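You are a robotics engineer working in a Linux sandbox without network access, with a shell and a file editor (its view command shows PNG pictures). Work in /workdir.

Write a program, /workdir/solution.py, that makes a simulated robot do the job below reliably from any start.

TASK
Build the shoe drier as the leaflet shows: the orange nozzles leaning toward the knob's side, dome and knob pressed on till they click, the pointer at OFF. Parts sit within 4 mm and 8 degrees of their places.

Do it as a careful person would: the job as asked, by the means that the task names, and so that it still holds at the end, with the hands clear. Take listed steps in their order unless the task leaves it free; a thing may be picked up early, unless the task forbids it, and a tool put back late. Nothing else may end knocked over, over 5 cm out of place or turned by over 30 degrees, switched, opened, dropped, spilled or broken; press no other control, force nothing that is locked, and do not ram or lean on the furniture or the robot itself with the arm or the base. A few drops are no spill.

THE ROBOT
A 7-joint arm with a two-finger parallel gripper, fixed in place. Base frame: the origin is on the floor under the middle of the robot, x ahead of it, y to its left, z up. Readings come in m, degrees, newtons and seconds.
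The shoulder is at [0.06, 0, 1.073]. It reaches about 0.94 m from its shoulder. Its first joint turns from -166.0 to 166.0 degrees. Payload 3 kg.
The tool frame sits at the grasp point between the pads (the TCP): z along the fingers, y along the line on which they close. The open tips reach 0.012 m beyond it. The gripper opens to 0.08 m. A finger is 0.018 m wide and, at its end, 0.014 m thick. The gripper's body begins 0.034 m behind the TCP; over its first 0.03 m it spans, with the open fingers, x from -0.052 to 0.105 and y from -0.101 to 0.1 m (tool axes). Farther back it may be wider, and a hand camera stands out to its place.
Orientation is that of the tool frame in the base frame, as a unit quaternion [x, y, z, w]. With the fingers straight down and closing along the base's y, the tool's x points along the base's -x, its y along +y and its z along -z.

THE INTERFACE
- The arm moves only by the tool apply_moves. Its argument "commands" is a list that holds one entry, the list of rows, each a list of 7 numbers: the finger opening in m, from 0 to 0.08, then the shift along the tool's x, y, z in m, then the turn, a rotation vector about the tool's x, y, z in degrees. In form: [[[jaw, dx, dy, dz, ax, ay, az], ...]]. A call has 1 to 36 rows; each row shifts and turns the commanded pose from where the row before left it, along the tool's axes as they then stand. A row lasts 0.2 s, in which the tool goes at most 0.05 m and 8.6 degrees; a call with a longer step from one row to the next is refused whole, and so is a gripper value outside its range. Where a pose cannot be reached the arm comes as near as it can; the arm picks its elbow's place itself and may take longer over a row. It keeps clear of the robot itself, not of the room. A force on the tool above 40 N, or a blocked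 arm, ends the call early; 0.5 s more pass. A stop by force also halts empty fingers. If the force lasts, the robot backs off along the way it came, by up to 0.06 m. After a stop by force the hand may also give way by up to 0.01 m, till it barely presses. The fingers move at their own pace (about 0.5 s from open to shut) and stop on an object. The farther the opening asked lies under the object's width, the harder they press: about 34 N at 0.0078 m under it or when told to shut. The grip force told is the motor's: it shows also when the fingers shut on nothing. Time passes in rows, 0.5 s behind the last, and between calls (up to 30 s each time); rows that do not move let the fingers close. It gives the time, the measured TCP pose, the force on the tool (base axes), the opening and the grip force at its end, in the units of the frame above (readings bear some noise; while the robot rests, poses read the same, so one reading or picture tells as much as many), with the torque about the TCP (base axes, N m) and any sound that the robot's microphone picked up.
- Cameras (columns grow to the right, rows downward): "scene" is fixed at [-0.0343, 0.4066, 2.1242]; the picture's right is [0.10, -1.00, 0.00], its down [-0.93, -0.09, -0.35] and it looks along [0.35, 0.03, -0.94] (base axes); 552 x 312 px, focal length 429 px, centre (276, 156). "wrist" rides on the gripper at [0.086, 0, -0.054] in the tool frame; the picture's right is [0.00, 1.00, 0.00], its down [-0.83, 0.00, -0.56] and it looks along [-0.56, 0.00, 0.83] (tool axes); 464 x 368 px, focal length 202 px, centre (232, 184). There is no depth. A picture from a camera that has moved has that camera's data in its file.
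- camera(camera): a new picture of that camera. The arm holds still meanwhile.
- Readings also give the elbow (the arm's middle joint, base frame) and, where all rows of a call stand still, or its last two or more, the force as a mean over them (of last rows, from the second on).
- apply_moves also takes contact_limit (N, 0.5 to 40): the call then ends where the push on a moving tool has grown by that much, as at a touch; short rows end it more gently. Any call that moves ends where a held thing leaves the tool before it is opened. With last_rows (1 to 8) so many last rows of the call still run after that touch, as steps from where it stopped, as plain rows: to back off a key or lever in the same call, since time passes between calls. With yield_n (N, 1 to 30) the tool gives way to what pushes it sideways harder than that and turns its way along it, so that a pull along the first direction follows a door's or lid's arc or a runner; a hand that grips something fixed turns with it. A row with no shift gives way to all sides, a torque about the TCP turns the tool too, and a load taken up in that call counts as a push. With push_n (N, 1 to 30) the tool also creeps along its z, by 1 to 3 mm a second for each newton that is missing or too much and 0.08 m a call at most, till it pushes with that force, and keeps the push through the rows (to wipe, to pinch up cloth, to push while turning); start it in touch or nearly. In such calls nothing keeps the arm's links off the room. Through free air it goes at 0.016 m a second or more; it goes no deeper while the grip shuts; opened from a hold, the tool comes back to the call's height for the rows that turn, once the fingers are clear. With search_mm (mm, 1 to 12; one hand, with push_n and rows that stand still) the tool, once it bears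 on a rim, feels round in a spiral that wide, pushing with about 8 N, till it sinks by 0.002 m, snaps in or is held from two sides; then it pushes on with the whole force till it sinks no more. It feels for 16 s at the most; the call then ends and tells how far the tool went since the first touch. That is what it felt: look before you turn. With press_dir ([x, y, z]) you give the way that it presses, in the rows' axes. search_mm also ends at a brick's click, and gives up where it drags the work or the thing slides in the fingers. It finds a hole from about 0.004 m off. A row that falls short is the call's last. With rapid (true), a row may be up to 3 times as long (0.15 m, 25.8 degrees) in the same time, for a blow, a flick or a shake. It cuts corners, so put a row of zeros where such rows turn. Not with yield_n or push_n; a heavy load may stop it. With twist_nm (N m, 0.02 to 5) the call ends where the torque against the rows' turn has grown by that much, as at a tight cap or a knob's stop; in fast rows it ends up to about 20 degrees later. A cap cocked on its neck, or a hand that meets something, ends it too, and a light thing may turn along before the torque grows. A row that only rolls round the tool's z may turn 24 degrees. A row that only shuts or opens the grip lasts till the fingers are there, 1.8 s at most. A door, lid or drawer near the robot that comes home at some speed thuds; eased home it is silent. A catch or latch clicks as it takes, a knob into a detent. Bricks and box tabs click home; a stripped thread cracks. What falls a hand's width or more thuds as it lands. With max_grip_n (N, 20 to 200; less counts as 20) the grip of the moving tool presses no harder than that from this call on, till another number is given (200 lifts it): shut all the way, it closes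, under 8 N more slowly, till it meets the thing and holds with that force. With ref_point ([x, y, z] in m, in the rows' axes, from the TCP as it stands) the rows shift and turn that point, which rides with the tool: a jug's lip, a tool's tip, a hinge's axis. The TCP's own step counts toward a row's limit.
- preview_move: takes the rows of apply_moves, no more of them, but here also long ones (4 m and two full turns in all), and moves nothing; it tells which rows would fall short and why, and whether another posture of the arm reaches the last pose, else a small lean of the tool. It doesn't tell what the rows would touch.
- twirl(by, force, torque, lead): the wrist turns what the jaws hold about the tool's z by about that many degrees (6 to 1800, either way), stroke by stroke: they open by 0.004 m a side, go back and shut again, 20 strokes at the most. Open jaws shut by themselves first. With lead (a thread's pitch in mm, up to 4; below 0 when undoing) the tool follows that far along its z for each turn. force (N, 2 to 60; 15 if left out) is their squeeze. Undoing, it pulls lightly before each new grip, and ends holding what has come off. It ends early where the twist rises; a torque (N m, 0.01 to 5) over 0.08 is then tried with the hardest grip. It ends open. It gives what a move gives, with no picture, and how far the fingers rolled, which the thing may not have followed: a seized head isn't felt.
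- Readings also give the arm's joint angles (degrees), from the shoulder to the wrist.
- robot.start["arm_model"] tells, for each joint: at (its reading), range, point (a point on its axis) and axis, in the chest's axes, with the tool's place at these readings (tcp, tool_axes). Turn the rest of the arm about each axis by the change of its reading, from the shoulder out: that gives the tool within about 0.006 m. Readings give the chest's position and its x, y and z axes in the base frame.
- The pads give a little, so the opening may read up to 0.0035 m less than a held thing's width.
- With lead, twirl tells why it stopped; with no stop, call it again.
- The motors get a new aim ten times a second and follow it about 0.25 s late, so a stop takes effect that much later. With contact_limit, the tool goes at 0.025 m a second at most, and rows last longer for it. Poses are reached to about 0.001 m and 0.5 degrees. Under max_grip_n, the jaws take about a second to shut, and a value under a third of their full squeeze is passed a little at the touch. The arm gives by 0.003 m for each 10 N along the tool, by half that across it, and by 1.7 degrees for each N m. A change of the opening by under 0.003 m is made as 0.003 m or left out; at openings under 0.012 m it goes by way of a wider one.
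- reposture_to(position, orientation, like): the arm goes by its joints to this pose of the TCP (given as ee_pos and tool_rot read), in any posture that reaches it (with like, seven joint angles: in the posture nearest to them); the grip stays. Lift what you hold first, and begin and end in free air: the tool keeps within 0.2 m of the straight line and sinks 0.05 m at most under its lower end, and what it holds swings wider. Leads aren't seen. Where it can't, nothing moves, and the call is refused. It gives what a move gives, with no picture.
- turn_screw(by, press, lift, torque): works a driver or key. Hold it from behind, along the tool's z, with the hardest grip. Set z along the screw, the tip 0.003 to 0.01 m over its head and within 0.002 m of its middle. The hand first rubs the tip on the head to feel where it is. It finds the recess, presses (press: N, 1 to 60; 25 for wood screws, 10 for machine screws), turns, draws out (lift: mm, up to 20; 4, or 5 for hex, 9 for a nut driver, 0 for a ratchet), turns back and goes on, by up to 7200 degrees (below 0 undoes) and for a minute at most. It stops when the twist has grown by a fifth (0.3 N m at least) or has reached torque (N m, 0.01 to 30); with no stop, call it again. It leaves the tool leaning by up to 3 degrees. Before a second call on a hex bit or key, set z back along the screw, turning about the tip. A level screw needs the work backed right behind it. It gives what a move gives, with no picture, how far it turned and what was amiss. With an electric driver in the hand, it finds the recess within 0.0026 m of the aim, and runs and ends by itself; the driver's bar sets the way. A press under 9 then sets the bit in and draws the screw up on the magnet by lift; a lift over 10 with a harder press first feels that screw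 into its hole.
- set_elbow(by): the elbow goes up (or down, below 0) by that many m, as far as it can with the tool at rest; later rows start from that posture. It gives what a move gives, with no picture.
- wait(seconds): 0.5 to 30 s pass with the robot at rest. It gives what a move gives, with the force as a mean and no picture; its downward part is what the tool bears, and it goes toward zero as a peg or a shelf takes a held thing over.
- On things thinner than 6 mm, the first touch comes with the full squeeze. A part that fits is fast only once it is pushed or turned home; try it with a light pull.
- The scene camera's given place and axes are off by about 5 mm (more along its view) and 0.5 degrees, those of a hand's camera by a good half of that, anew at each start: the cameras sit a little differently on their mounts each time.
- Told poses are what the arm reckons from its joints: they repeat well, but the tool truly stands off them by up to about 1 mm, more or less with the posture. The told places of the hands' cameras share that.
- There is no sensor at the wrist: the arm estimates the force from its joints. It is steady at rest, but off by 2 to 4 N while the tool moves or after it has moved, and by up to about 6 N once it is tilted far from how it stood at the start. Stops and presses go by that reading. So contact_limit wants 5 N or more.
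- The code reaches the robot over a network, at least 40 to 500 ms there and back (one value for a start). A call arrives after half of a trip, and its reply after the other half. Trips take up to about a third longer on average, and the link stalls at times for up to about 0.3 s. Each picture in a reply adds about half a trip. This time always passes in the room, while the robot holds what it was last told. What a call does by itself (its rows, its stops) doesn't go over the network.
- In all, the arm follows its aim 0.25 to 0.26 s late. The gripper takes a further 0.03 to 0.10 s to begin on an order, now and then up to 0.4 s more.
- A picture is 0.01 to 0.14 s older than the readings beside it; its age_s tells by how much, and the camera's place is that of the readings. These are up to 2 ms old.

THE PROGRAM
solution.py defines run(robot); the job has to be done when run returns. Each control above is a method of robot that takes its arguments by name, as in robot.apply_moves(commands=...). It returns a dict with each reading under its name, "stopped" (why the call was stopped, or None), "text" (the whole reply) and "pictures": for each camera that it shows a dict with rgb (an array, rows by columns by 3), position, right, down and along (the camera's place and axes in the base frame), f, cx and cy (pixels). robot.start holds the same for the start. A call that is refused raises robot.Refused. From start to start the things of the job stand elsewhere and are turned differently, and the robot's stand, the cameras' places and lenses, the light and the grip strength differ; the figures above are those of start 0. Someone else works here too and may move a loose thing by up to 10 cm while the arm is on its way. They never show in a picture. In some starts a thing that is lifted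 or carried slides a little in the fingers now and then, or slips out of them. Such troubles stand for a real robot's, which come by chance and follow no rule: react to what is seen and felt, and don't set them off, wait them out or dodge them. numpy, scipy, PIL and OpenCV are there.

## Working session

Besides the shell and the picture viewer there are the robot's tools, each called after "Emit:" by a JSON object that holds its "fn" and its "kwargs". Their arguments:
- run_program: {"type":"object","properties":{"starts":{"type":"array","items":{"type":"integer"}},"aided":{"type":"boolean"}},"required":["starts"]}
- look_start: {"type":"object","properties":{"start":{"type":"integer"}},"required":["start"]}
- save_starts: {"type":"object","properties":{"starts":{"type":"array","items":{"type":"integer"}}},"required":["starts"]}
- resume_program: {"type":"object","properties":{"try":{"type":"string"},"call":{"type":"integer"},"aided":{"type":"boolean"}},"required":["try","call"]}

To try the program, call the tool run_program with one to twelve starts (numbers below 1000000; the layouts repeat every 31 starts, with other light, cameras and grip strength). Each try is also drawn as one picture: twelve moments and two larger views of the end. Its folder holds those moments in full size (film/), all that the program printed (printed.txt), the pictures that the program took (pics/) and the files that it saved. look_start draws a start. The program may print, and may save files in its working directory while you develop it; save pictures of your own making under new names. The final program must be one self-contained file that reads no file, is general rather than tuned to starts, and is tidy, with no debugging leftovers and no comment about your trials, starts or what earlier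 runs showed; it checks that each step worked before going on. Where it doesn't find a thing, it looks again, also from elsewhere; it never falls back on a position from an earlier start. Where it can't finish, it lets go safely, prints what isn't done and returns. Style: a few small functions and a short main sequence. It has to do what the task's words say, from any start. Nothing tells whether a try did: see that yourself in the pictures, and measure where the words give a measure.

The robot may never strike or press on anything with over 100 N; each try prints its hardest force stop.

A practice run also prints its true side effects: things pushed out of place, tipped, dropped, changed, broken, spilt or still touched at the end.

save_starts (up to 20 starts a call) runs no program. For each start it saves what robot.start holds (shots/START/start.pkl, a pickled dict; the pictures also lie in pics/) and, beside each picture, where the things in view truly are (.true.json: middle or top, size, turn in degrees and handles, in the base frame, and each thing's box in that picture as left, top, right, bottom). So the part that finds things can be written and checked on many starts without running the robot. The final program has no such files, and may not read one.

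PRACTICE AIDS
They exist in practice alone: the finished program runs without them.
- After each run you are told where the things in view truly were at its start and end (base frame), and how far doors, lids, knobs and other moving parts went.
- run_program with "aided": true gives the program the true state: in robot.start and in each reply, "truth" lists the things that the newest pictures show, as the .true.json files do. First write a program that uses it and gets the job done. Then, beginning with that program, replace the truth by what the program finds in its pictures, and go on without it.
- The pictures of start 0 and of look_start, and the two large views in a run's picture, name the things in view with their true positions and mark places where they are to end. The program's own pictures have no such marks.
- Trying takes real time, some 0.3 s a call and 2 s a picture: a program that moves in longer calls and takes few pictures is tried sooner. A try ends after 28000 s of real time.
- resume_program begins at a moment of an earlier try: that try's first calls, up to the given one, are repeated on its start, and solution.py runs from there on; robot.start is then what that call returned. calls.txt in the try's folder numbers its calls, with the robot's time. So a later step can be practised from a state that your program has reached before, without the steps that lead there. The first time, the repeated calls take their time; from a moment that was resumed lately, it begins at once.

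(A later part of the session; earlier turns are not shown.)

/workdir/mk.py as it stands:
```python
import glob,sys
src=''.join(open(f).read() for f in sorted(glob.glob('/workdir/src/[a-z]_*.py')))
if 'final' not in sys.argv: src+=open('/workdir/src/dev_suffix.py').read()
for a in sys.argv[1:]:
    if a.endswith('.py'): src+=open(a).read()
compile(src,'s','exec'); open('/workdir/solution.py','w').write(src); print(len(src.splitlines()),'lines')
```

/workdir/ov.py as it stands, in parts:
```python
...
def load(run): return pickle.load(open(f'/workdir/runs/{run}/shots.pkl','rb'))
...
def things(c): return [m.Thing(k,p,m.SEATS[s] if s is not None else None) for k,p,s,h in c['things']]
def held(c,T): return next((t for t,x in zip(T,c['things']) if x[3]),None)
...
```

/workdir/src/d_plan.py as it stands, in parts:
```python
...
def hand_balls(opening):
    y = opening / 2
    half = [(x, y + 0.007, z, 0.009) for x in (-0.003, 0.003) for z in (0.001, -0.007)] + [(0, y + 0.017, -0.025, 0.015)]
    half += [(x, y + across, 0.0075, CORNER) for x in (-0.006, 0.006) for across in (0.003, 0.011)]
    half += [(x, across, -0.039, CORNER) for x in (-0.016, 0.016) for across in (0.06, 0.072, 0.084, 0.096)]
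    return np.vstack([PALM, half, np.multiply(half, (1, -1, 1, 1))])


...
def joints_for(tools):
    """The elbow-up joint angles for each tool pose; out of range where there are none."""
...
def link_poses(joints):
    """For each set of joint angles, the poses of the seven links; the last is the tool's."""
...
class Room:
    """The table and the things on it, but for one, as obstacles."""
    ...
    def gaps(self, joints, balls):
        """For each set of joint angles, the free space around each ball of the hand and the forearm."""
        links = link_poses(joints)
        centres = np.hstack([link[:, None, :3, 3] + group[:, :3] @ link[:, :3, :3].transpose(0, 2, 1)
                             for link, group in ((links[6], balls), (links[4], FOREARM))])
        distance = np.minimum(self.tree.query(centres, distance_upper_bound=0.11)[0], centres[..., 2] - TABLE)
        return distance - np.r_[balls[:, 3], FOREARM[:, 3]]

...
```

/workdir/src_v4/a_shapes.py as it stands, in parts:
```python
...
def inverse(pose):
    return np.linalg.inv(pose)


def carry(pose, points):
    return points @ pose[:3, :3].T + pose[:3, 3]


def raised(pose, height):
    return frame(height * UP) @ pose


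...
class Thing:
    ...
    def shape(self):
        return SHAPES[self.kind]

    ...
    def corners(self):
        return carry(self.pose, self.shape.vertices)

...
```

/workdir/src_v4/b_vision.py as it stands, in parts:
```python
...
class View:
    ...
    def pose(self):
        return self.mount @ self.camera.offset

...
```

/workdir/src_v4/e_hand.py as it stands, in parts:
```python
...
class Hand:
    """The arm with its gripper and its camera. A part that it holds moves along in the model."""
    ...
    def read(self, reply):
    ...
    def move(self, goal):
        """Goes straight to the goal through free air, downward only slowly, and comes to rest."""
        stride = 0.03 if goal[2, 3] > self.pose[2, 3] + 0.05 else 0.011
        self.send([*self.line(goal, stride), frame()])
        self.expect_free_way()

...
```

View /workdir/runs/025_start98/film.png

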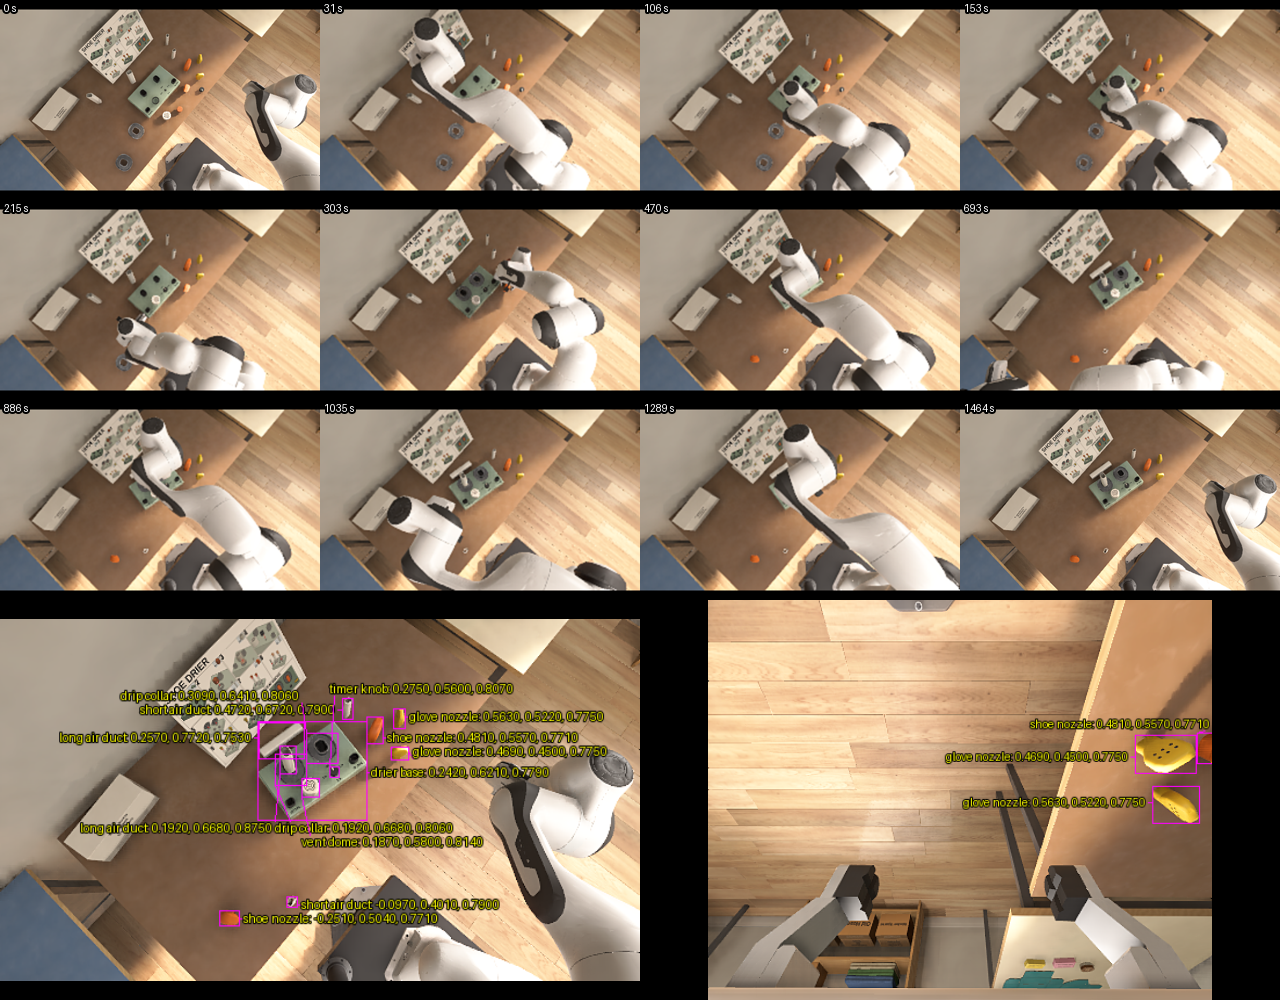

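```bash
cd /workdir && grep -h "REFUSED" runs/02*/log.txt runs/01*/log.txt | sed 's/REFUSED reposture_to//; s/; nothing moved//' | sort | uniq | awk '{$1=$1};1' | cut -c1-150 | shuf -n 45 --random-source=/bin/ls; python - <<'E'
import glob,re,numpy as np
J=[]
for f in glob.glob('/workdir/runs/0[12]*/log.txt'):
    for l in open(f):
        if ' rep t' in l:
            m=re.findall(r'\[([-\d., ]+)\]',l)
            j=[x for x in m if x.count(',')==6]
            if j: J.append([float(v) for v in j[0].split(',')])
J=np.array(J); print(len(J)); print(np.percentile(J,[0,0.1,1,50,99,99.9,100],axis=0).round(0))
print(J[np.argsort(-J[:,0])[:12]]); print(J[np.argsort(-abs(J[:,2]))[:20]])
E
sed -n 346,366p runs/025_start98/log.txt | cut -c1-200
```

```text
it found no way there [ 118. 30. 0. 67. 0. 68. -180.] [93.8, 16.2, 26.7, 84.7, -2.0, 77.5, -88.8]
it found no way there [153. -25. 0. 150. -24. 83. -35.] [110.2, -5.3, 4.5, 127.8, -11.4, 71.3, 27.5]
it found no way there [ 126. 30. 0. 67. -0. 68. -180.] [97.5, 25.6, 32.6, 78.7, -5.7, 74.6, -115.7]
it found no way there [122. 36. 0. 88. 0. 83. 0.] [86.3, 30.4, 0.8, 97.9, 7.7, 76.7, 13.5]
it found no way there [129. 1. 0. 103. 0. 87. 0.] [82.2, 0.6, 29.4, 103.0, -0.3, 86.4, 0.2]
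it found no way there [127. -8. 0. 140. -46. 70. -48.] [102.1, 14.4, 3.6, 110.4, -43.4, 58.5, -75.2]
it found no way there [ 120. 30. 0. 67. -0. 68. -180.] [91.1, 24.9, 32.6, 78.9, -5.0, 74.5, -116.2]
it found no way there [ 120. 30. 0. 67. 0. 67. -180.] [91.7, 21.6, 30.3, 79.6, -2.2, 73.6, -118.6]
it found no way there [ 120. 30. 0. 67. 0. 68. -180.] [82.0, 17.7, 40.5, 84.4, -2.2, 77.7, -88.5]
it found no way there [ 126. 30. 0. 67. 0. 68. -180.] [97.4, 25.5, 32.6, 78.6, -5.4, 74.7, -116.0]
it found no way there [ 120. 30. 0. 67. -0. 68. -180.] [91.4, 25.2, 32.3, 79.0, -5.5, 74.6, -115.9]
it found no way there [ 117. 30. 0. 67. 0. 68. -180.] [85.5, 1.0, 34.5, 102.6, -0.6, 86.7, 0.3]
it found no way there [ 129. 30. 0. 67. 0. 68. -180.] [100.5, 27.4, 33.4, 78.7, -7.2, 75.0, -114.6]
it found no way there [ 129. 30. 0. 67. 0. 68. -180.] [100.7, 26.9, 32.9, 78.5, -6.6, 75.2, -114.8]
it found no way there [ 132. 30. 0. 67. 0. 68. -180.] [103.9, 29.0, 34.0, 78.2, -8.6, 75.9, -113.6]
it found no way there [ 132. 30. 0. 67. -0. 68. -180.] [104.3, 28.6, 33.3, 78.3, -8.2, 75.7, -113.9]
it found no way there [ 151. -28. 0. 151. -10. 81. -200.] [107.6, -6.6, 5.9, 127.9, -4.2, 70.4, -55.4]
it found no way there [ 59. 51. 2. 56. -0. 70. -10.] [80.9, 57.6, 3.2, 44.2, -24.9, 71.2, -105.0]
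it found no way there [ 71. 48. 1. 79. 32. 38. -68.] [64.0, 67.0, 1.9, 52.4, 7.8, 13.1, -191.4]
it found no way there [119. 30. 0. 97. -25. 57. -71.] [85.3, 25.5, 0.8, 103.8, -6.3, 62.3, -21.0]
it found no way there [121. 1. 0. 103. 0. 87. 0.] [71.8, 0.9, 31.9, 102.6, -0.5, 86.7, 0.6]
it found no way there [121. 1. 0. 103. 0. 87. 0.] [76.6, 0.8, 27.0, 102.7, -0.4, 86.5, 0.1]
it found no way there [ 117. 30. 0. 67. 0. 68. -180.] [85.7, 0.9, 34.3, 102.6, -0.6, 86.6, 0.4]
it found no way there [123. 1. 0. 103. 0. 87. 0.] [82.0, 0.9, 23.4, 102.6, -0.4, 86.6, 0.5]
it found no way there [123. 1. 0. 103. 0. 87. 0.] [82.4, 0.8, 23.1, 102.7, -0.4, 86.5, 0.6]
it found no way there [123. 1. 0. 103. -0. 87. 0.] [76.8, 1.1, 28.7, 102.3, -0.6, 86.9, 0.5]
it found no way there [129. 1. 0. 103. -0. 87. 0.] [81.9, 1.0, 29.6, 102.6, -0.5, 86.7, 0.1]
it found no way there [ 118. 30. 0. 67. -0. 68. -180.] [84.3, 0.9, 36.8, 102.8, -0.4, 86.3, 0.3]
it found no way there
it found no way there [123. 1. 0. 103. -0. 87. 0.] [77.5, 0.9, 27.9, 102.6, -0.5, 86.6, 0.3]
it found no way there [142. -36. 0. 159. 27. 81. 42.] [108.5, -10.9, 0.8, 132.5, 13.6, 70.5, 66.0]
it found no way there [142. -32. 0. 154. -7. 72. -24.] [110.4, -18.5, -0.9, 140.3, -5.1, 67.2, 14.6]
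it found no way there [135. 1. 0. 103. 0. 87. 0.] [102.3, 0.7, -2.5, 102.7, 0.0, 86.6, -0.2]
it found no way there [135. 1. 0. 103. -0. 87. 0.] [96.6, 0.8, 3.1, 102.8, -0.2, 86.5, -0.1]
it found no way there [137. -33. 0. 155. 4. 71. 13.] [103.9, -19.0, 2.2, 140.7, 3.5, 67.0, 37.7]
it found no way there [132. 1. 0. 103. -0. 87. 0.] [82.5, 1.3, 32.2, 102.3, -0.8, 86.9, 0.6]
it found no way there [139. -32. 0. 154. 1. 72. 3.] [105.1, -18.5, 2.3, 140.4, 1.8, 66.9, 30.7]
it found no way there [132. 1. 0. 103. -0. 87. 0.] [82.1, 1.3, 32.6, 102.1, -0.8, 87.0, 0.7]
it found no way there [ 34. 6. 0. 150. 125. 25. -151.] [31.7, 5.3, 0.5, 152.3, 125.6, 28.8, 26.4]
it found no way there [60. 49. 0. 59. 1. 69. -9.] [82.1, 53.7, 0.5, 51.2, -23.1, 68.5, -103.3]
it found no way there [60. 53. 0. 49. 5. 91. 19.] [31.4, 55.3, 2.0, 51.3, -1.4, 59.8, -181.3]
5328
[[ -62.  -43.  -29.   44.  -98.    1. -203.]
 [ -48.  -36.  -23.   45.  -71.   16. -203.]
 [ -27.  -23.  -14.   49.  -23.   24. -191.]
 [  48.   16.    2.  102.   -0.   65.  -36.]
 [ 100.   57.   36.  150.   35.   90.  100.]
 [ 115.   70.   61.  159.  103.  101.  109.]
 [ 127.   75.   63.  165.  132.  114.  114.]]
[[ 127.4  -10.6  -21.8  112.8  -13.1   91.2   13.8]
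 [ 125.5  -11.8  -20.   113.8   -8.9   89.3  -51.9]
 [ 122.1  -26.2  -23.   125.3   -9.7   88.1   28.8]
 [ 120.7    9.     2.4  128.1   -0.8   42.8   26.2]
 [ 119.3  -24.2  -22.8  122.9  -13.6   89.3   12.3]
 [ 115.1  -23.8  -17.5  124.5   -5.9   87.1   31.3]
 [ 115.   -17.5  -14.8  120.3    5.8   87.5   47.8]
 [ 112.8   30.4    4.8   66.8   -2.5   68.  -178.9]
 [ 112.4  -12.6    3.   128.9  -12.2   87.3   11.1]
 [ 111.    30.3    4.1   67.1   -2.5   67.9 -178.7]
 [ 110.4   30.1    4.9   67.6   -2.6   67.5 -179. ]
 [ 110.4  -18.5   -0.9  140.3   -5.1   67.2   14.6]]
[[ 79.6  26.2  62.8  89.9 -14.4  83.1 -48.4]
 [ 75.2  23.5  62.4  90.6 -11.5  81.8 -50.7]
 [ 79.8  26.1  62.3  89.9 -13.7  83.1 -49. ]
 [ 57.   55.4  61.5 113.4 -55.   96.8 -45.8]
 [ 75.7  22.5  61.5  90.4 -11.1  81.7 -51.3]
 [ 72.   20.1  61.   90.7  -9.1  81.1 -52.8]
 [ 65.9  19.1  60.7  90.5  -8.2  81.4 -53.7]
 [ 72.1  19.5  60.5  90.7  -8.7  81.  -53.3]
 [ 66.7  19.5  59.9  90.6  -8.7  81.4 -53.1]
 [ 68.2  12.8  54.8  90.9  -2.2  80.3 -58.5]
 [ 32.9   1.2  46.4 102.6  -1.1  86.7   0.8]
 [ 62.2   0.9  46.1 102.8  -0.8  86.5   0.8]
 [ 71.4   1.1  44.7 102.7  -0.6  86.5   0.6]
 [ 49.    1.2  43.6 102.5  -0.7  86.8   0.7]
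 [ 49.1   1.2  43.5 102.4  -0.9  86.9   0.6]
 [ 62.3   1.1  42.2 102.6  -0.7  86.7   0.7]
 [ 73.9   1.1  41.8 102.5  -0.6  86.8   0.6]
 [ 45.2   1.2  41.7 102.4  -0.7  86.8   0.6]
 [ 67.6   1.   41.6 102.7  -0.5  86.5   0.5]
 [ 64.2   0.8  41.5 102.9  -0.8  86.4   0.4]]
   #194 app t405.5 [160.1, 717.5, 1159.5] F[0.8, 0.4, 0.8] w0.052      
   #195 rep t407.6 [301.7, 591.0, 1172.4] F[-1.0, 0.9, 1.5] w0.052    [67.4, 18.4, 0.8, 78.0, -0.9, 88.6, -42.8]  
   #196 rep t409.6 [381.8, 421.4, 1159.9] F[0.0, 0.7, 0.5] w0.052    [59.9, 0.6, -7.3, 102.9, 0.0, 86.3, -0.1]  
   #197 app t410.9 [380.6, 421.2, 1160.2] F[-0.7, 2.4, 1.0] w0.052      
   #198 shot 44
   #199 rep t414.1 [82.5, 529.4, 1160.6] F[-1.4, 1.5, 0.8] w0.052    [74.6, 0.8, 13.1, 102.6, -0.2, 86.7, 0.0]  
   #200 app t416.2 [80.8, 529.7, 1159.5] F[0.0, 1.0, 0.6] w0.052      
   #201 shot 45
   #202 rep t419.2 [-79.2, 512.0, 1159.7] F[1.4, -0.5, 1.0] w0.052    [82.0, 0.9, 23.4, 102.6, -0.4, 86.6, 0.5]  
   REFUSED reposture_to it found no way there; nothing moved [123.   1.   0. 103.   0.  87.   0.] [82.0, 0.9, 23.4, 102.6, -0.4, 86.6, 0.5]
   #204 app t425.2 [-226.0, 444.2, 1160.8] F[2.1, 1.1, 0.7] w0.052      
   #205 app t426.5 [-225.9, 446.5, 1159.7] F[0.4, 0.0, 1.1] w0.052      
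   #206 shot 46
   #207 rep t429.9 [-244.7, 531.3, 1159.6] F[1.0, 0.4, 0.4] w0.052    [66.7, 19.5, 59.9, 90.6, -8.7, 81.4, -53.1]  
   #208 rep t432.4 [-269.2, 608.4, 1142.0] F[0.9, -0.9, 0.5] w0.052    [91.4, 25.2, 32.3, 79.0, -5.5, 74.6, -115.9]  
   REFUSED reposture_to it found no way there; nothing moved [ 120.   30.    0.   67.   -0.   68. -180.] [91.4, 25.2, 32.3, 79.0, -5.5, 74.6, -115.9]
   #210 app t440.9 [-317.0, 660.9, 1158.8] F[0.6, 0.2, -0.8] w0.052      
   #211 app t442.3 [-316.9, 659.8, 1140.7] F[0.6, 0.6, 0.5] w0.052      
   #212 shot 47
   #213 rep t445.8 [-29.7, 754.6, 1140.7] F[0.7, 0.7, -1.0] w0.052    [94.2, 29.8, 3.7, 70.8, -2.0, 64.4, -179.0]  
   #214 app t447.8 [-27.6, 755.2, 1139.8] F[0.6, -0.5, -0.8] w0.052      
```

```bash
cd /workdir && sed -n 174,190p runs/025_start98/calls.txt | cut -c1-150; cat > x_elbow.py <<'E'

def run(robot):
    hand = Hand(robot); hand.opening = hand.width
    print('start', hand.joints, robot.start['elbow'], joints_for(hand.pose[None]).round(0))
    r = robot.set_elbow(by=0.3); hand.read(r); print('up', hand.joints, r['elbow'], r['ee_pos'], r['t'], r['text'][:300])
    hand.move(raised(hand.pose, 0.1)); print('raised', hand.joints)
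    for j in ([100, 10, 0, 110, 0, 60, 0], [110, 10, 0, 110, 0, 60, 0], [114, 10, 0, 110, 0, 60, 0], [118, 10, 0, 110, 0, 60, 0], [122, 10, 0, 110, 0, 60, 0], [128, 10, 0, 110, 0, 60, 0], [135, 10, 0, 110, 0, 60, 0], [100, 10, 0, 110, 0, 60, 0], [128, 10, 0, 110, 0, 60, 0], [100, 10, 0, 110, 0, 60, 0], [120, 10, 0, 110, 0, 60, 0]):
        p = link_poses(np.array([j], float))[6][0]
        try:
            r = robot.reposture_to(position=p[:3, 3].tolist(), like=j, orientation=Rotation.from_matrix(p[:3, :3]).as_quat().tolist()); print(j, r['joint angles'], r['ee_pos'])
        except robot.Refused as e: print(j, 'refused', e)
E
python mk.py x_elbow.py
```

```text
174 362.6 s reposture_to
175 364.6 s reposture_to
176 373.5 s apply_moves
177 377.2 s apply_moves
178 377.6 s camera
179 379.5 s apply_moves
180 382.2 s apply_moves
181 383.9 s apply_moves
182 386.0 s apply_moves
183 386.4 s camera
184 390.6 s apply_moves
185 392.7 s reposture_to
186 394.6 s reposture_to
187 396.7 s reposture_to
188 398.2 s apply_moves
189 398.6 s camera
190 400.7 s apply_moves
1657 lines
```

Emit:
{"fn": "resume_program", "kwargs": {"try": "025_start98", "call": 178}}

```text
start 98: the program ran to its end; ended at 398 s after 13 calls; force stops 0; side effects: none; picture: runs/026_start98/film.png
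truly, at the start (base frame, m): drier base middle [0.204, 0.603, 0.779], turned 0.0 degrees; cedar plug middle [0.221, 0.408, 0.755], turned -6.0 degrees; drip collar middle [-0.055, 0.524, 0.751], turned -172.0 degrees; long air duct middle [0.167, 0.758, 0.82], turned 80.0 degrees; shoe nozzle middle [0.349, 0.46, 0.771], turned -72.0 degrees; short air duct middle [0.472, 0.672, 0.79], turned -7.0 degrees; glove nozzle middle [0.469, 0.45, 0.775], turned 136.0 degrees; drip collar middle [-0.235, 0.453, 0.751], turned 13.0 degrees; long air duct middle [-0.075, 0.83, 0.82], turned -129.0 degrees; shoe nozzle middle [0.481, 0.557, 0.771], turned 107.0 degrees; short air duct middle [0.524, 0.771, 0.79], turned 34.0 degrees; glove nozzle middle [0.563, 0.522, 0.775], turned 44.0 degrees; vent dome middle [0.138, 0.444, 0.758], turned -171.0 degrees; timer knob middle [0.418, 0.384, 0.75], turned 144.0 degrees
truly, at the end (base frame, m): drier base middle [0.204, 0.602, 0.779], turned 0.0 degrees; drip collar middle [0.144, 0.637, 0.806], turned -1.0 degrees; long air duct middle [0.167, 0.758, 0.82], turned 80.0 degrees; shoe nozzle middle [-0.25, 0.504, 0.771], turned 32.0 degrees; short air duct middle [0.472, 0.672, 0.79], turned -7.0 degrees; glove nozzle middle [0.469, 0.45, 0.775], turned 136.0 degrees; drip collar middle [0.264, 0.636, 0.806], turned -1.0 degrees; long air duct middle [-0.075, 0.83, 0.82], turned -129.0 degrees; shoe nozzle middle [0.481, 0.557, 0.771], turned 107.0 degrees; short air duct middle [-0.097, 0.401, 0.79], turned 21.0 degrees; glove nozzle middle [0.563, 0.522, 0.775], turned 44.0 degrees; vent dome middle [0.159, 0.55, 0.814], turned 77.0 degrees; timer knob middle [0.249, 0.55, 0.807], turned 2.0 degrees
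start [46.6, 64.6, 84.6, 138.5, -91.6, 110.0, -20.0] [0.199, 0.266, 1.2011] [[125.  11.   0. 141. -55.  57. -33.]]
up [68.0, 19.9, 57.9, 139.9, -66.9, 69.7, -26.3] [0.0511, 0.164, 1.3552] [-0.0968, 0.4004, 0.8701] 378.8 t: 378.8
ee_pos: [-0.0968, 0.4004, 0.8701]
tool_rot: [0.909, 0.172, 0.373, -0.073]
force: [4.3, -0.2, -0.3]
moment: [0.14, 0.29, 0.34]
grip_width: 0.018
gripper_force: 27.8
joint angles: [68.0, 19.9, 57.9, 139.9, -66.9, 69.7, -26.3]
elbow: [0.0511, 0.164, 1.3552]
out of reach, approached as far as t
raised [37.1, 42.0, 97.6, 138.3, -73.3, 99.0, -29.1]
[100, 10, 0, 110, 0, 60, 0] [97.7, 10.2, 2.4, 109.7, -0.4, 60.4, 0.3] [-0.0439, 0.5887, 1.0422]
[110, 10, 0, 110, 0, 60, 0] [106.2, 10.2, 4.0, 109.7, -0.8, 60.2, 0.8] [-0.1443, 0.5628, 1.0422]
[114, 10, 0, 110, 0, 60, 0] [107.7, 10.1, 6.5, 109.9, -1.1, 60.2, 0.8] [-0.1826, 0.546, 1.0423]
[118, 10, 0, 110, 0, 60, 0] [115.2, 10.0, 3.1, 109.9, -0.8, 60.1, 0.4] [-0.2212, 0.5275, 1.0424]
[122, 10, 0, 110, 0, 60, 0] [116.7, 10.1, 5.6, 109.9, -1.2, 60.2, 0.8] [-0.2574, 0.5068, 1.0423]
[128, 10, 0, 110, 0, 60, 0] refused it found no way there; nothing moved
[135, 10, 0, 110, 0, 60, 0] refused it found no way there; nothing moved
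[100, 10, 0, 110, 0, 60, 0] [101.6, 9.8, -1.7, 110.2, 0.3, 59.9, -0.2] [-0.0428, 0.5885, 1.0427]
[128, 10, 0, 110, 0, 60, 0] refused it found no way there; nothing moved
[100, 10, 0, 110, 0, 60, 0] [101.6, 10.0, -1.7, 110.0, 0.3, 59.9, -0.2] [-0.0435, 0.5892, 1.0428]
[120, 10, 0, 110, 0, 60, 0] [116.6, 10.1, 3.7, 110.0, -0.9, 60.0, 0.4] [-0.2392, 0.5176, 1.0418]
```

```bash
cd /workdir && export OMP_NUM_THREADS=1 OPENBLAS_NUM_THREADS=1 && cat dev.py | head -30 && cat > t_x.py <<'E'
import glob
exec(''.join(open(f).read() for f in sorted(glob.glob('/workdir/src/[a-z]_*.py'))))
def dev(true, goal):
    true=np.array(true,float); goal=np.array(goal,float)
    p=link_poses(true[None])[6]; st=joints_for(p)[0]
    stops=np.linspace(st,goal,2+int(abs(goal-st)[:6].max()/40))
    a,b=(link_poses(np.linspace(f,stops[1],20))[6] for f in (st,true))
    d=(b-a)[:,:3,3]; print(true,st.round(0),'dev',np.linalg.norm(d,axis=1).max().round(3),'down',d[:,2].min().round(3))
g=[80.5, 48.9, 2.5, 63.8, -2.0, 67.5, -84.8]
for t in ([46.6, 64.6, 84.6, 138.5, -91.6, 110.0, -20.0],[68.0, 19.9, 57.9, 139.9, -66.9, 69.7, -26.3],[66.7, 19.5, 59.9, 90.6, -8.7, 81.4, -53.1],[91.4, 25.2, 32.3, 79.0, -5.5, 74.6, -115.9],[32.9,1.2,46.4,102.6,-1.1,86.7,0.8],[127.4,-10.6,-21.8,112.8,-13.1,91.2,13.8],[82.2, 46.3, 11.1, 69.1, -22.7, 59.6, -62.7]):
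    dev(t,g); dev(t,[40,0,0,103,0,87,0])
E
python t_x.py
```

```text
import pickle,glob,re,numpy as np,cv2,json,sys
NAMES={'drier base':'base','cedar plug':'plug','vent dome':'dome','timer knob':'knob','drip collar':'collar','long air duct':'long duct','short air duct':'short duct','shoe nozzle':'shoe nozzle','glove nozzle':'glove nozzle','shoe drier leaflet':'leaflet'}
import types
def build(parts=None):
    src=''.join(open(f).read() for f in sorted(glob.glob('/workdir/src/[a-z]_*.py')) if parts is None or f.split('/')[-1][0] in parts)
    open('/workdir/built.py','w').write(src)
    m=types.ModuleType('built'); sys.modules['built']=m; exec(compile(src,'/workdir/built.py','exec'),m.__dict__); return m
def surveys():
    d={int(re.findall(r'start(\d+)',f)[0]):f for f in glob.glob('/workdir/runs/01[12]_start*/shots.pkl')}
    return dict(sorted(d.items(),key=lambda kv:kv[0]%31))
def true_things(m,shots):
    out=[]
    for s in shots:
        for t in s['truth'] or []:
            if t['name'] not in NAMES: continue
            k=NAMES[t['name']]; T=m.upright(*t['centre'][:2],t['foot_top_z'][0],t['yaw'])
            if k=='shoe nozzle': T=T@m.frame((0,.012,0))
            if not any(o.kind==k and np.linalg.norm(o.pose[:2,3]-T[:2,3])<.01 for o in out): out.append(m.Thing(k,T))
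    return out
def tile(ims,cols,out='/workdir/v/a.png'):
    ims=list(ims)
    while len(ims)%cols: ims.append(ims[0]*0)
    cv2.imwrite(out,np.vstack([np.hstack(ims[i:i+cols]) for i in range(0,len(ims),cols)])[...,::-1])
[ 46.6  64.6  84.6 138.5 -91.6 110.  -20. ] [125.  10.   0. 142. -55.  57. -33.] dev 0.165 down -0.126
[ 46.6  64.6  84.6 138.5 -91.6 110.  -20. ] [125.  10.   0. 142. -55.  57. -33.] dev 0.141 down -0.11
[ 68.   19.9  57.9 139.9 -66.9  69.7 -26.3] [125.  10.   0. 141. -55.  57. -33.] dev 0.026 down -0.021
[ 68.   19.9  57.9 139.9 -66.9  69.7 -26.3] [125.  10.   0. 141. -55.  57. -33.] dev 0.025 down -0.02
[ 66.7  19.5  59.9  90.6  -8.7  81.4 -53.1] [117.  11.   0.  91.   8.  81. -64.] dev 0.02 down -0.011
[ 66.7  19.5  59.9  90.6  -8.7  81.4 -53.1] [117.  11.   0.  91.   8.  81. -64.] dev 0.029 down -0.028
[  91.4   25.2   32.3   79.    -5.5   74.6 -115.9] [ 116.   22.    0.   79.    8.   75. -123.] dev 0.008 down -0.005
[  91.4   25.2   32.3   79.    -5.5   74.6 -115.9] [ 116.   22.    0.   79.    8.   75. -123.] dev 0.012 down -0.011
[ 32.9   1.2  46.4 102.6  -1.1  86.7   0.8] [ 79.   1.   0. 103.  -0.  87.   0.] dev 0.013 down 0.0
[ 32.9   1.2  46.4 102.6  -1.1  86.7   0.8] [ 79.   1.   0. 103.  -0.  87.   0.] dev 0.001 down -0.001
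[127.4 -10.6 -21.8 112.8 -13.1  91.2  13.8] [104. -10.   0. 113. -10.  90.  11.] dev 0.008 down 0.0
[127.4 -10.6 -21.8 112.8 -13.1  91.2  13.8] [104. -10.   0. 113. -10.  90.  11.] dev 0.003 down 0.0
[ 82.2  46.3  11.1  69.1 -22.7  59.6 -62.7] [ 90.  46.   0.  70. -14.  58. -67.] dev 0.002 down -0.001
[ 82.2  46.3  11.1  69.1 -22.7  59.6 -62.7] [ 90.  46.   0.  70. -14.  58. -67.] dev 0.003 down -0.001
```

```bash
cd /workdir && sed -n 355,376p runs/025_start94/log.txt | cut -c1-200; sed -n 700,760p runs/025_start94/log.txt | cut -c1-200;  grep -n "= survey" runs/025_start94/log.txt | cut -c1-700 | sed -n 4,8p
```

```text
> next_move 
> approach short duct
   #222 app t446.9 [497.0, 547.6, 940.1] F[0.6, -1.1, -2.1] w0.0407      
   #223 rep t452.8 [867.9, 374.6, 939.8] F[-2.1, -0.9, -3.4] w0.0407    [24.7, 63.1, 0.8, 50.3, -6.2, 33.8, -171.0]  
   #224 app t455.1 [868.7, 374.7, 869.7] F[-1.9, -0.5, -2.1] w0.0407      
 > inspect short duct
   #225 shot 55
     settle short duct a0.80 d[0.9, 0.3, -0.1] r[-0.0, -0.0, 0.0]
  = approach True strain 12.1 lean 33 w 0.0250
> take short duct
   #226 app t457.0 [868.9, 375.0, 859.9] F[-1.9, -1.1, -2.5] w0.0407      
   #227 app t459.2 [869.9, 375.5, 826.4] F[-0.4, -0.6, -1.8] w0.0407 {'contact_limit': 8}     
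 > inspect short duct
   #228 shot 56
     settle short duct a0.73 d[0.2, -0.1, 0.0] r[-0.0, 0.0, -1.1]
   #229 app t460.9 [869.3, 374.4, 824.0] F[-0.5, -0.5, -1.9] w0.0407      
   #230 app t462.3 [869.4, 374.2, 824.1] F[-0.5, -0.5, -2.0] w0.0252      
   #231 app t464.3 [869.1, 374.2, 870.0] F[-1.7, -1.6, -3.1] w0.0252      
> set_down short duct
   #232 app t466.4 [868.5, 373.7, 910.0] F[-1.7, -1.4, -3.1] w0.0   stopped in row 5: the held thing left the tool; the commanded pose is now the measured one   
  !! set_down the short duct slipped out of the fingers
> back_off 
     fit short duct d[0.0, 4.1, 6.3] r[-45.2, 3.1, -8.7] a0.40
     fit short duct d[0.1, 0.3, 0.5] r[-5.3, 0.5, -0.4] a0.41
     fit short duct d[-58.2, -4.7, -79.5] r[-67.8, -143.7, 61.8] a0.31
     fit short duct d[63.9, 6.8, 74.0] r[-97.5, -117.7, 94.4] a0.35
     fit short duct d[11.7, -19.5, -62.3] r[17.2, 82.2, -19.7] a0.35
     fit short duct d[2.7, 0.1, 0.2] r[0.6, -2.9, 0.8] a0.36
     fit short duct d[16.2, -18.4, 33.6] r[-41.5, -41.8, -159.3] a0.25
     fit short duct d[29.3, 0.1, -72.7] r[171.3, 10.0, 54.1] a0.32
     fit short duct d[-1.7, 21.8, 17.8] r[25.8, -19.3, 26.1] a0.35
     fit short duct d[4.2, 1.3, -2.5] r[-16.1, -11.1, 2.9] a0.37
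  = survey base [545.9, 499.5, 740.0] y106.0 t0.0; leaflet [730.2, 749.1, 741.4] y-47.2 t0.0; shoe nozzle [588.5, 209.1, 756.6] y-80.2 t88.9; glove nozzle [508.9, 259.3, 740.3] y1.2 t0.0; glove nozzle
> next_move 
> approach glove nozzle
   #402 rep t859.1 [615.5, 246.8, 1080.6] F[-0.9, -1.2, -0.4] w0.02    [19.8, 10.0, 4.4, 104.3, -0.6, 65.8, -98.3]  
   #403 app t864.7 [615.3, 246.8, 836.5] F[0.7, -0.4, -1.5] w0.0359      
 > inspect glove nozzle
   #404 shot 101
     settle glove nozzle a0.70 d[1.2, -0.3, 0.5] r[-0.0, 0.0, -0.0]
  = approach True strain 29.6 lean 0 w 0.0202
> take glove nozzle
   #405 app t866.5 [616.6, 246.2, 827.1] F[1.2, -1.0, -0.8] w0.0359      
   #406 app t868.7 [616.3, 247.2, 792.3] F[0.3, -1.6, 0.2] w0.0359 {'contact_limit': 8}     
 > inspect glove nozzle
   #407 shot 102
     settle glove nozzle a0.78 d[0.5, -0.4, 0.7] r[-0.0, 0.0, 0.0]
   #408 app t870.4 [617.3, 246.5, 791.9] F[0.7, -1.1, 0.1] w0.0359      
   #409 app t871.9 [617.2, 246.4, 791.7] F[0.7, -1.1, 0.1] w0.0204      
   #410 app t873.9 [616.8, 246.3, 837.0] F[0.2, -2.1, -1.2] w0.0204      
> set_down glove nozzle
   #411 app t877.2 [615.9, 247.1, 1077.2] F[-0.3, -1.1, 0.1] w0.0204      
   #412 rep t882.6 [421.7, 615.0, 1077.4] F[0.8, -0.2, -0.7] w0.0204    [60.4, 31.1, -1.0, 73.5, 0.0, 75.5, 90.3]  
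   #413 app t888.0 [421.8, 617.1, 846.5] F[-2.1, -5.1, 16.4] w0.0204      
   #414 shot 103
     grip d[-1.6, -0.1, 0.3] r[0.0, 0.3, -0.3] a0.63 
   #415 app t889.8 [422.1, 619.9, 844.5] F[0.6, -2.1, -0.3] w0.0211   stopped in row 3: the force on the tool passed its limit at 42 N (the readings are from after the stop); the commanded pose is now
  !! set_down the arm was stopped on its way
> back_off 
   #416 app t892.8 [421.7, 619.8, 874.5] F[0.5, -1.8, -0.1] w0.0207 {'contact_limit': 7}     
 > set_down glove nozzle
   #417 app t895.7 [421.4, 619.8, 1074.5] F[0.8, -1.3, -0.1] w0.0207      
   #418 rep t901.1 [615.6, 246.8, 1074.6] F[0.1, -1.1, -1.0] w0.0207    [21.7, 10.4, 2.2, 104.5, 0.3, 65.4, -98.5]  
   #419 app t906.7 [616.5, 247.8, 837.0] F[0.4, -0.2, -0.6] w0.0207      
   #420 shot 104
  TRUTH glove nozzle [0.616, 0.248, 0.823] 123.0 tilt 7 d0.048 held
     grip d[-3.5, 4.7, 2.6] r[6.7, 2.9, 0.3] a0.66 
   #421 app t909.3 [617.6, 248.3, 809.1] F[0.3, -1.4, -1.1] w0.0207      
   #422 app t912.1 [618.0, 247.9, 789.0] F[-0.8, -2.0, 0.3] w0.0207 {'contact_limit': 7}  CL   
   #423 app t913.7 [617.9, 247.9, 789.0] F[-0.8, -1.9, -0.1] w0.0359      
   #424 app t915.7 [617.2, 247.6, 833.7] F[0.8, -1.1, -0.5] w0.0359      
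  > inspect glove nozzle
   #425 shot 105
     settle glove nozzle a0.72 d[-0.3, 0.3, 0.5] r[-0.0, 0.0, -0.6]
> survey 
   #426 app t919.5 [618.3, 247.8, 1160.8] F[-0.6, -0.3, -1.6] w0.0359      
   #427 rep t922.7 [552.1, 196.7, 1160.6] F[1.0, -0.6, 0.6] w0.0359    [25.7, 0.7, -3.9, 102.7, 0.0, 86.5, 0.2]  
   #428 app t924.0 [552.1, 196.7, 1160.1] F[1.0, -0.5, 0.6] w0.0359      
   #429 shot 106
   #430 rep t927.2 [351.0, 443.2, 1160.2] F[0.0, -0.3, 0.1] w0.0359    [42.1, 0.9, 14.7, 102.5, -0.3, 86.9, 0.1]  
   #431 app t929.1 [349.6, 443.7, 1160.0] F[0.1, -0.3, 0.1] w0.0359      
   #432 shot 107
   #433 rep t931.9 [203.4, 509.9, 1160.2] F[1.9, -1.1, -0.3] w0.0359    [50.3, 0.6, 24.1, 103.0, -0.3, 86.3, 0.3]  
435:  = survey base [546.0, 499.6, 740.0] y106.0 t0.0; leaflet [729.9, 749.1, 742.1] y-47.2 t0.1; shoe nozzle [703.0, 292.9, 739.9] y-42.6 t0.0; shoe nozzle [601.5, 178.9, 739.9] y-138.8 t0.0; glove nozzle [508.9, 259.5, 740.2] y0.6 t0.0; glove nozzle [612.7, 244.9, 740.0] y121.2 t0.0; long duct [377.1, 758.4, 740.1] y115.1 t0.0; long duct [446.3, 731.5, 740.5] y96.4 t0.0; short duct [786.4, 329.6, 740.0] y113.6 t0.0 | cam [-1.6, -0.2, -2.0] [0.28 0.44 0.17] bare 91
648:  = survey base [546.0, 499.5, 740.0] y106.0 t0.0; leaflet [730.3, 749.1, 741.4] y-47.1 t0.0; shoe nozzle [588.4, 209.6, 756.3] y-76.9 t88.7; glove nozzle [509.0, 259.4, 740.3] y0.8 t0.0; glove nozzle [615.8, 247.1, 740.1] y123.4 t0.0; short duct [786.4, 329.8, 740.1] y112.0 t0.0 | cam [-1.6, -0.2, -2.0] [0.28 0.44 0.17] bare 75
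710:  = survey base [545.9, 499.5, 740.0] y106.0 t0.0; leaflet [730.2, 749.1, 741.4] y-47.2 t0.0; shoe nozzle [588.5, 209.1, 756.6] y-80.2 t88.9; glove nozzle [508.9, 259.3, 740.3] y1.2 t0.0; glove nozzle [615.4, 247.0, 740.1] y122.5 t0.0; short duct [786.2, 329.6, 740.0] y115.5 t0.0 | cam [-1.6, -0.2, -2.0] [0.28 0.44 0.17] bare 80
809:  = survey base [545.9, 499.5, 740.0] y106.0 t0.0; leaflet [730.3, 748.9, 741.5] y-47.1 t0.0; shoe nozzle [588.4, 209.2, 756.4] y-78.4 t88.8; glove nozzle [508.8, 259.4, 740.2] y0.2 t0.0; glove nozzle [616.5, 246.7, 740.0] y122.6 t0.0; short duct [786.4, 329.5, 739.9] y116.6 t0.0 | cam [-1.6, -0.2, -2.0] [0.28 0.44 0.17] bare 79
908:  = survey base [545.9, 499.6, 740.0] y106.0 t0.0; leaflet [730.2, 749.0, 741.5] y-47.1 t0.0; shoe nozzle [588.3, 209.0, 756.6] y-74.6 t89.0; glove nozzle [508.7, 259.4, 740.2] y0.4 t0.0; glove nozzle [619.1, 242.1, 740.1] y123.5 t0.0; short duct [786.3, 329.5, 740.0] y113.4 t0.0 | cam [-1.6, -0.2, -2.0] [0.28 0.44 0.17] bare 80
```

```bash
cd /workdir && cat ov.py && python ov.py 025_start94 103,-103,95,96 1 2
```

```text
"""ov.py RUN idxs scale cols [crop] : overlays of the things as known at the NEXT shot (after fitting), raw if idx is negative"""
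from dev import *
m=build('abcdef')
def load(run): return pickle.load(open(f'/workdir/runs/{run}/shots.pkl','rb'))
def view(c):
    c=dict(c); c['rgb']=cv2.imdecode(c['rgb'],1); cam=m.Camera(); cam.offset=c['offset']; cam.table_colour=c['colour']
    return m.View(c,cam,c['tool'],c['w'])
def things(c): return [m.Thing(k,p,m.SEATS[s] if s is not None else None) for k,p,s,h in c['things']]
def held(c,T): return next((t for t,x in zip(T,c['things']) if x[3]),None)
def draw(v,T,scale,label='',crop=None):
    im=cv2.resize(v.rgb.astype(np.uint8),None,fx=scale,fy=scale,interpolation=cv2.INTER_CUBIC)
    for t in T:
        try: P,_=m.outline(t,v,T)
        except Exception: continue
        for u in ((v.project(P)[0]+.5)*scale).astype(int): im[max(u[1]-1,0):u[1]+(scale>2),max(u[0]-1,0):u[0]+(scale>2)]=(0,255,255)
    im=np.ascontiguousarray(im[::-1,::-1])
    if crop: im=np.ascontiguousarray(im[int(crop[1]*scale):int(crop[3]*scale),int(crop[0]*scale):int(crop[2]*scale)])
    cv2.putText(im,label,(5,18),0,0.55,(255,0,0),2); return im
if __name__=='__main__':
    S=load(sys.argv[1]); crop=eval(sys.argv[5]) if len(sys.argv)>5 else None
    tile([draw(view(S[abs(i)]),things(S[i]) if i>=0 else [],float(sys.argv[3]),f"{abs(i)} {S[abs(i)]['name']}",crop) for i in map(int,sys.argv[2].split(','))],int(sys.argv[4]))
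```

View /workdir/v/a.png

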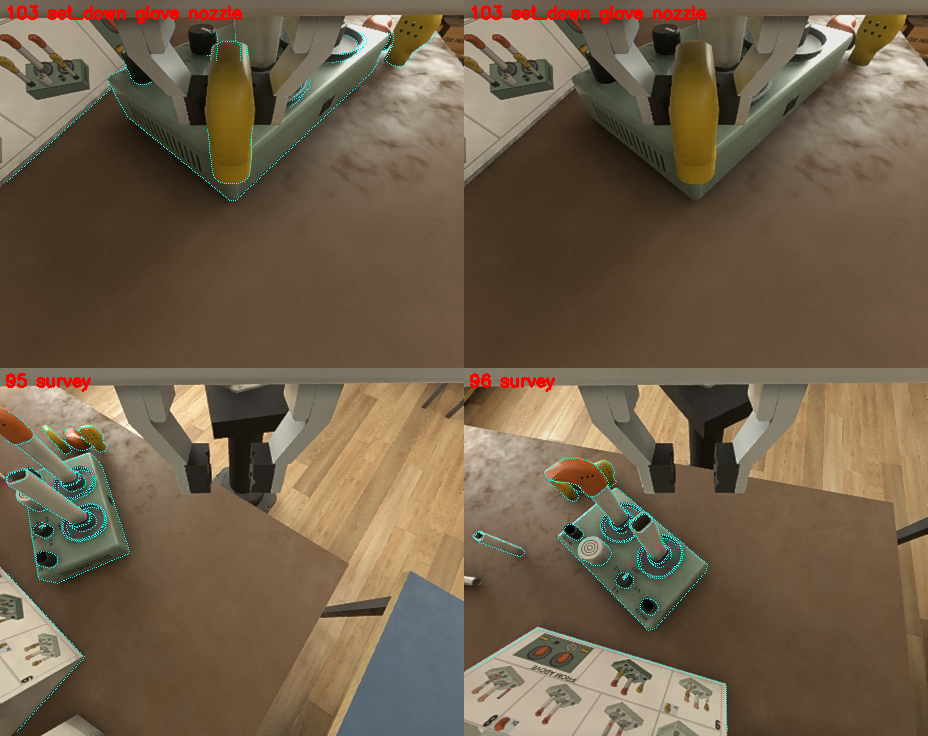

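```bash
cd /workdir && export OMP_NUM_THREADS=1 OPENBLAS_NUM_THREADS=1 && cat > t_x.py <<'E'
from ov import *
def show(run,i):
    S=load(run); c=S[i]; T=things(c); tool=c['tool']; J=m.joints_for(tool[None]); L=m.link_poses(J)
    print(run,i,c['name'],J.round(0),tool[:3,3].round(3))
    h=held(c,T); room=m.Room(T,h); B=m.hand_balls(c['w']); g=room.gaps(J,B)[0]; A=np.vstack([B,m.FOREARM])
    for k in np.argsort(g)[:4]: print('  ball',A[k].round(3),g[k].round(4))
    for t in T:
        if 'duct' in t.kind and t.seat:
            top=t.corners[t.shape.vertices[:,2]>t.shape.vertices[:,2].max()-.001]
            for name,F in (('tool',tool),('l6',L[5][0]),('l5',L[4][0])):
                p=m.carry(m.inverse(F),top); print('  ',t.kind,name,p.min(0).round(3),p.max(0).round(3))
show('025_start94',103)
E
python t_x.py; sed -n 825,834p runs/025_start94/log.txt | cut -c1-160; sed -n 986,994p runs/025_start94/log.txt | cut -c1-160
```

```text
025_start94 103 set_down glove nozzle [[60. 45.  0. 86. -1. 49. 91.]] [0.422 0.617 0.846]
  ball [-0.04  -0.008 -0.05   0.018] 0.0272
  ball [-0.04  -0.008 -0.068  0.018] 0.0272
  ball [-0.04   0.008 -0.05   0.018] 0.0339
  ball [-0.04   0.008 -0.068  0.018] 0.0339
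   long duct tool [-0.205 -0.119 -0.107] [-0.172 -0.086 -0.107]
   long duct l6 [ 0.001 -0.203  0.1  ] [ 0.034 -0.17   0.1  ]
   long duct l5 [ 0.077 -0.203  0.039] [ 0.098 -0.17   0.064]
   long duct tool [-0.117 -0.037 -0.108] [-0.084 -0.004 -0.107]
   long duct l6 [-0.082 -0.117  0.099] [-0.049 -0.084  0.1  ]
   long duct l5 [ 0.022 -0.117  0.102] [ 0.043 -0.084  0.127]
   #462 app t1017.6 [618.1, 246.0, 791.9] F[1.4, -0.4, 0.7] w0.0204      
   #463 app t1019.5 [617.5, 246.4, 837.2] F[0.5, -0.6, -0.7] w0.0204      
> set_down glove nozzle
   #464 app t1022.8 [616.3, 246.6, 1077.7] F[0.1, -0.8, -0.4] w0.0204      
   #465 rep t1028.2 [422.0, 615.1, 1077.6] F[0.7, -1.1, -0.3] w0.02    [60.3, 30.8, -1.0, 74.1, 0.0, 74.9, 89.8]  
   #466 app t1033.6 [420.9, 616.3, 852.4] F[-3.8, -6.9, 25.3] w0.02      
   #467 shot 117
     grip d[-2.1, 0.2, -5.7] r[0.7, 1.0, -0.8] a0.71 MULTI
   #468 app t1036.0 [420.1, 619.5, 846.2] F[0.8, -1.0, -1.7] w0.0207   stopped in row 3: the force on the tool passed its limit at 43 N (the readings are from a
  !! set_down the arm was stopped on its way
   #545 app t1240.3 [620.7, 241.6, 792.7] F[0.3, -0.6, 1.0] w0.0204      
   #546 app t1242.2 [620.6, 241.3, 837.6] F[1.4, 0.4, 0.0] w0.0204      
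> set_down glove nozzle
   #547 app t1245.5 [620.3, 240.8, 1077.6] F[1.7, -0.3, 0.0] w0.0204      
   #548 rep t1251.0 [421.7, 615.0, 1077.5] F[1.4, -0.1, 0.6] w0.0204    [60.3, 30.6, -1.1, 74.2, 0.8, 74.8, 89.6]  
   #549 app t1256.4 [423.3, 616.7, 847.2] F[-2.7, -3.6, 17.0] w0.0204      
   #550 shot 140
     grip d[-1.8, 0.6, 0.9] r[0.5, 0.8, 0.4] a0.68 
   #551 app t1258.3 [423.0, 619.5, 839.9] F[0.5, 0.5, -0.8] w0.0215   stopped in row 4: the force on the tool passed its limit at 50 N (the readings are from af
```

```bash
cd /workdir && ls runs/025_start94/film | head -20; grep -n "lean 36" -A12 runs/024_start9/log.txt | cut -c1-170 | head -40
```

```text
00_0s.png
01_31s.png
02_101s.png
03_157s.png
04_252s.png
05_367s.png
06_590s.png
07_816s.png
08_1014s.png
09_1227s.png
10_1522s.png
11_1706s.png
187:  = approach True strain 8.8 lean 36 w 0.0288
188-> take knob
189-   #125 app t212.8 [412.1, 303.7, 798.9] F[-6.4, -1.8, 19.1] w0.044      
190-   #126 app t213.8 [412.1, 303.4, 798.8] F[-0.8, -0.4, 0.2] w0.0444 {'contact_limit': 8}  CL   
191-  !! take the fingers met something on their way to the knob
192-> back_off 
193-   #127 app t214.9 [411.9, 303.9, 799.4] F[-3.6, -0.6, 3.6] w0.0542      
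194-   #128 app t216.7 [412.7, 304.5, 843.6] F[-1.8, -0.3, -0.8] w0.0544      
195-> survey 
196-   #129 app t219.1 [411.8, 304.2, 1059.6] F[-1.6, -1.5, -0.7] w0.0544      
197-   #130 rep t221.2 [509.2, 268.4, 1113.2] F[-1.6, -2.2, -0.6] w0.0544    [24.0, -11.2, 1.7, 128.4, 23.9, 54.3, 55.7]  
198-   #131 rep t223.3 [582.3, 89.6, 1159.5] F[-2.2, 1.1, -1.0] w0.0544    [16.9, 0.8, -7.2, 102.7, 0.1, 86.5, -0.3]  
199-   #132 app t224.3 [581.6, 91.1, 1160.5] F[-1.7, 0.0, -1.3] w0.0544      
--
236:  = approach True strain 8.6 lean 36 w 0.0288
237-> take knob
238-   #163 app t287.1 [412.4, 304.7, 799.6] F[-4.0, -1.7, 19.9] w0.0442      
239-   #164 app t288.0 [413.2, 304.5, 799.7] F[-4.7, -3.2, 6.8] w0.044 {'contact_limit': 8}  CL   
240-  !! take the fingers met something on their way to the knob
241-> back_off 
242-   #165 app t289.2 [411.9, 304.2, 800.3] F[-5.5, -1.6, 5.4] w0.054      
243-   #166 app t291.0 [412.5, 304.7, 843.7] F[-1.8, -0.7, -0.4] w0.0544      
244-> survey 
245-   #167 app t293.4 [412.0, 304.4, 1059.5] F[-1.4, -2.5, -2.1] w0.0544      
246-   #168 rep t295.5 [432.4, 364.7, 1112.4] F[-4.4, -3.5, -0.4] w0.0544    [41.3, -11.2, -1.8, 128.4, 22.2, 54.5, 57.3]  
247-   #169 rep t297.6 [479.2, 324.9, 1160.3] F[-1.8, 1.3, -2.6] w0.0544    [40.9, 0.7, -3.0, 102.7, -0.2, 86.4, -0.1]  
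248-   #170 app t298.6 [479.0, 324.9, 1160.0] F[-1.6, 1.9, -2.5] w0.0544      
--
305:  = approach True strain 8.8 lean 36 w 0.0288
306-> take knob
307-   #201 app t372.3 [412.0, 304.4, 793.0] F[-3.3, -4.7, 3.4] w0.0444      
308-   #202 app t373.4 [412.0, 304.5, 787.8] F[-1.7, -1.4, 0.4] w0.0444 {'contact_limit': 8}  CL   
309-  !! take the fingers met something on their way to the knob
310-> back_off 
311-   #203 app t374.8 [411.4, 305.0, 787.7] F[-4.9, -2.5, 1.0] w0.054      
312-   #204 app t376.5 [412.5, 305.2, 833.2] F[-2.0, -0.4, -3.2] w0.0544      
313-> survey 
314-   #205 app t379.0 [411.8, 304.6, 1059.6] F[-2.9, -1.3, -1.6] w0.0544      
315-   #206 rep t381.1 [533.4, 217.5, 1113.2] F[-1.9, -2.1, 0.0] w0.0544    [17.9, -11.2, 1.5, 128.2, 23.3, 55.2, 56.7]  
316-   #207 rep t383.3 [589.9, -20.7, 1159.8] F[-1.2, 0.1, -2.0] w0.0544    [8.0, 0.8, -10.4, 102.6, 0.2, 86.6, -0.3]  
```

```bash
cd /workdir && python - <<'E'
import cv2,glob,numpy as np
fs=sorted(glob.glob('runs/025_start94/film/*.png')); print(cv2.imread(fs[0]).shape)
ims=[cv2.imread(f) for f in [fs[0],fs[2],fs[4],fs[8]]]
cv2.imwrite('v/a.png',np.vstack([np.hstack(ims[:2]),np.hstack(ims[2:])]))
E
cat start0/pics/000_scene.json | head -c 600
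```

```text
(400, 640, 3)
{"position": [-0.0343, 0.4066, 2.1242], "right": [0.098, -0.9952, 0.0], "down": [-0.9314, -0.0917, -0.3523], "along": [0.3506, 0.0345, -0.9359], "f": 428.6, "cx": 276.0, "cy": 156.0, "age_s": 0.034}
```

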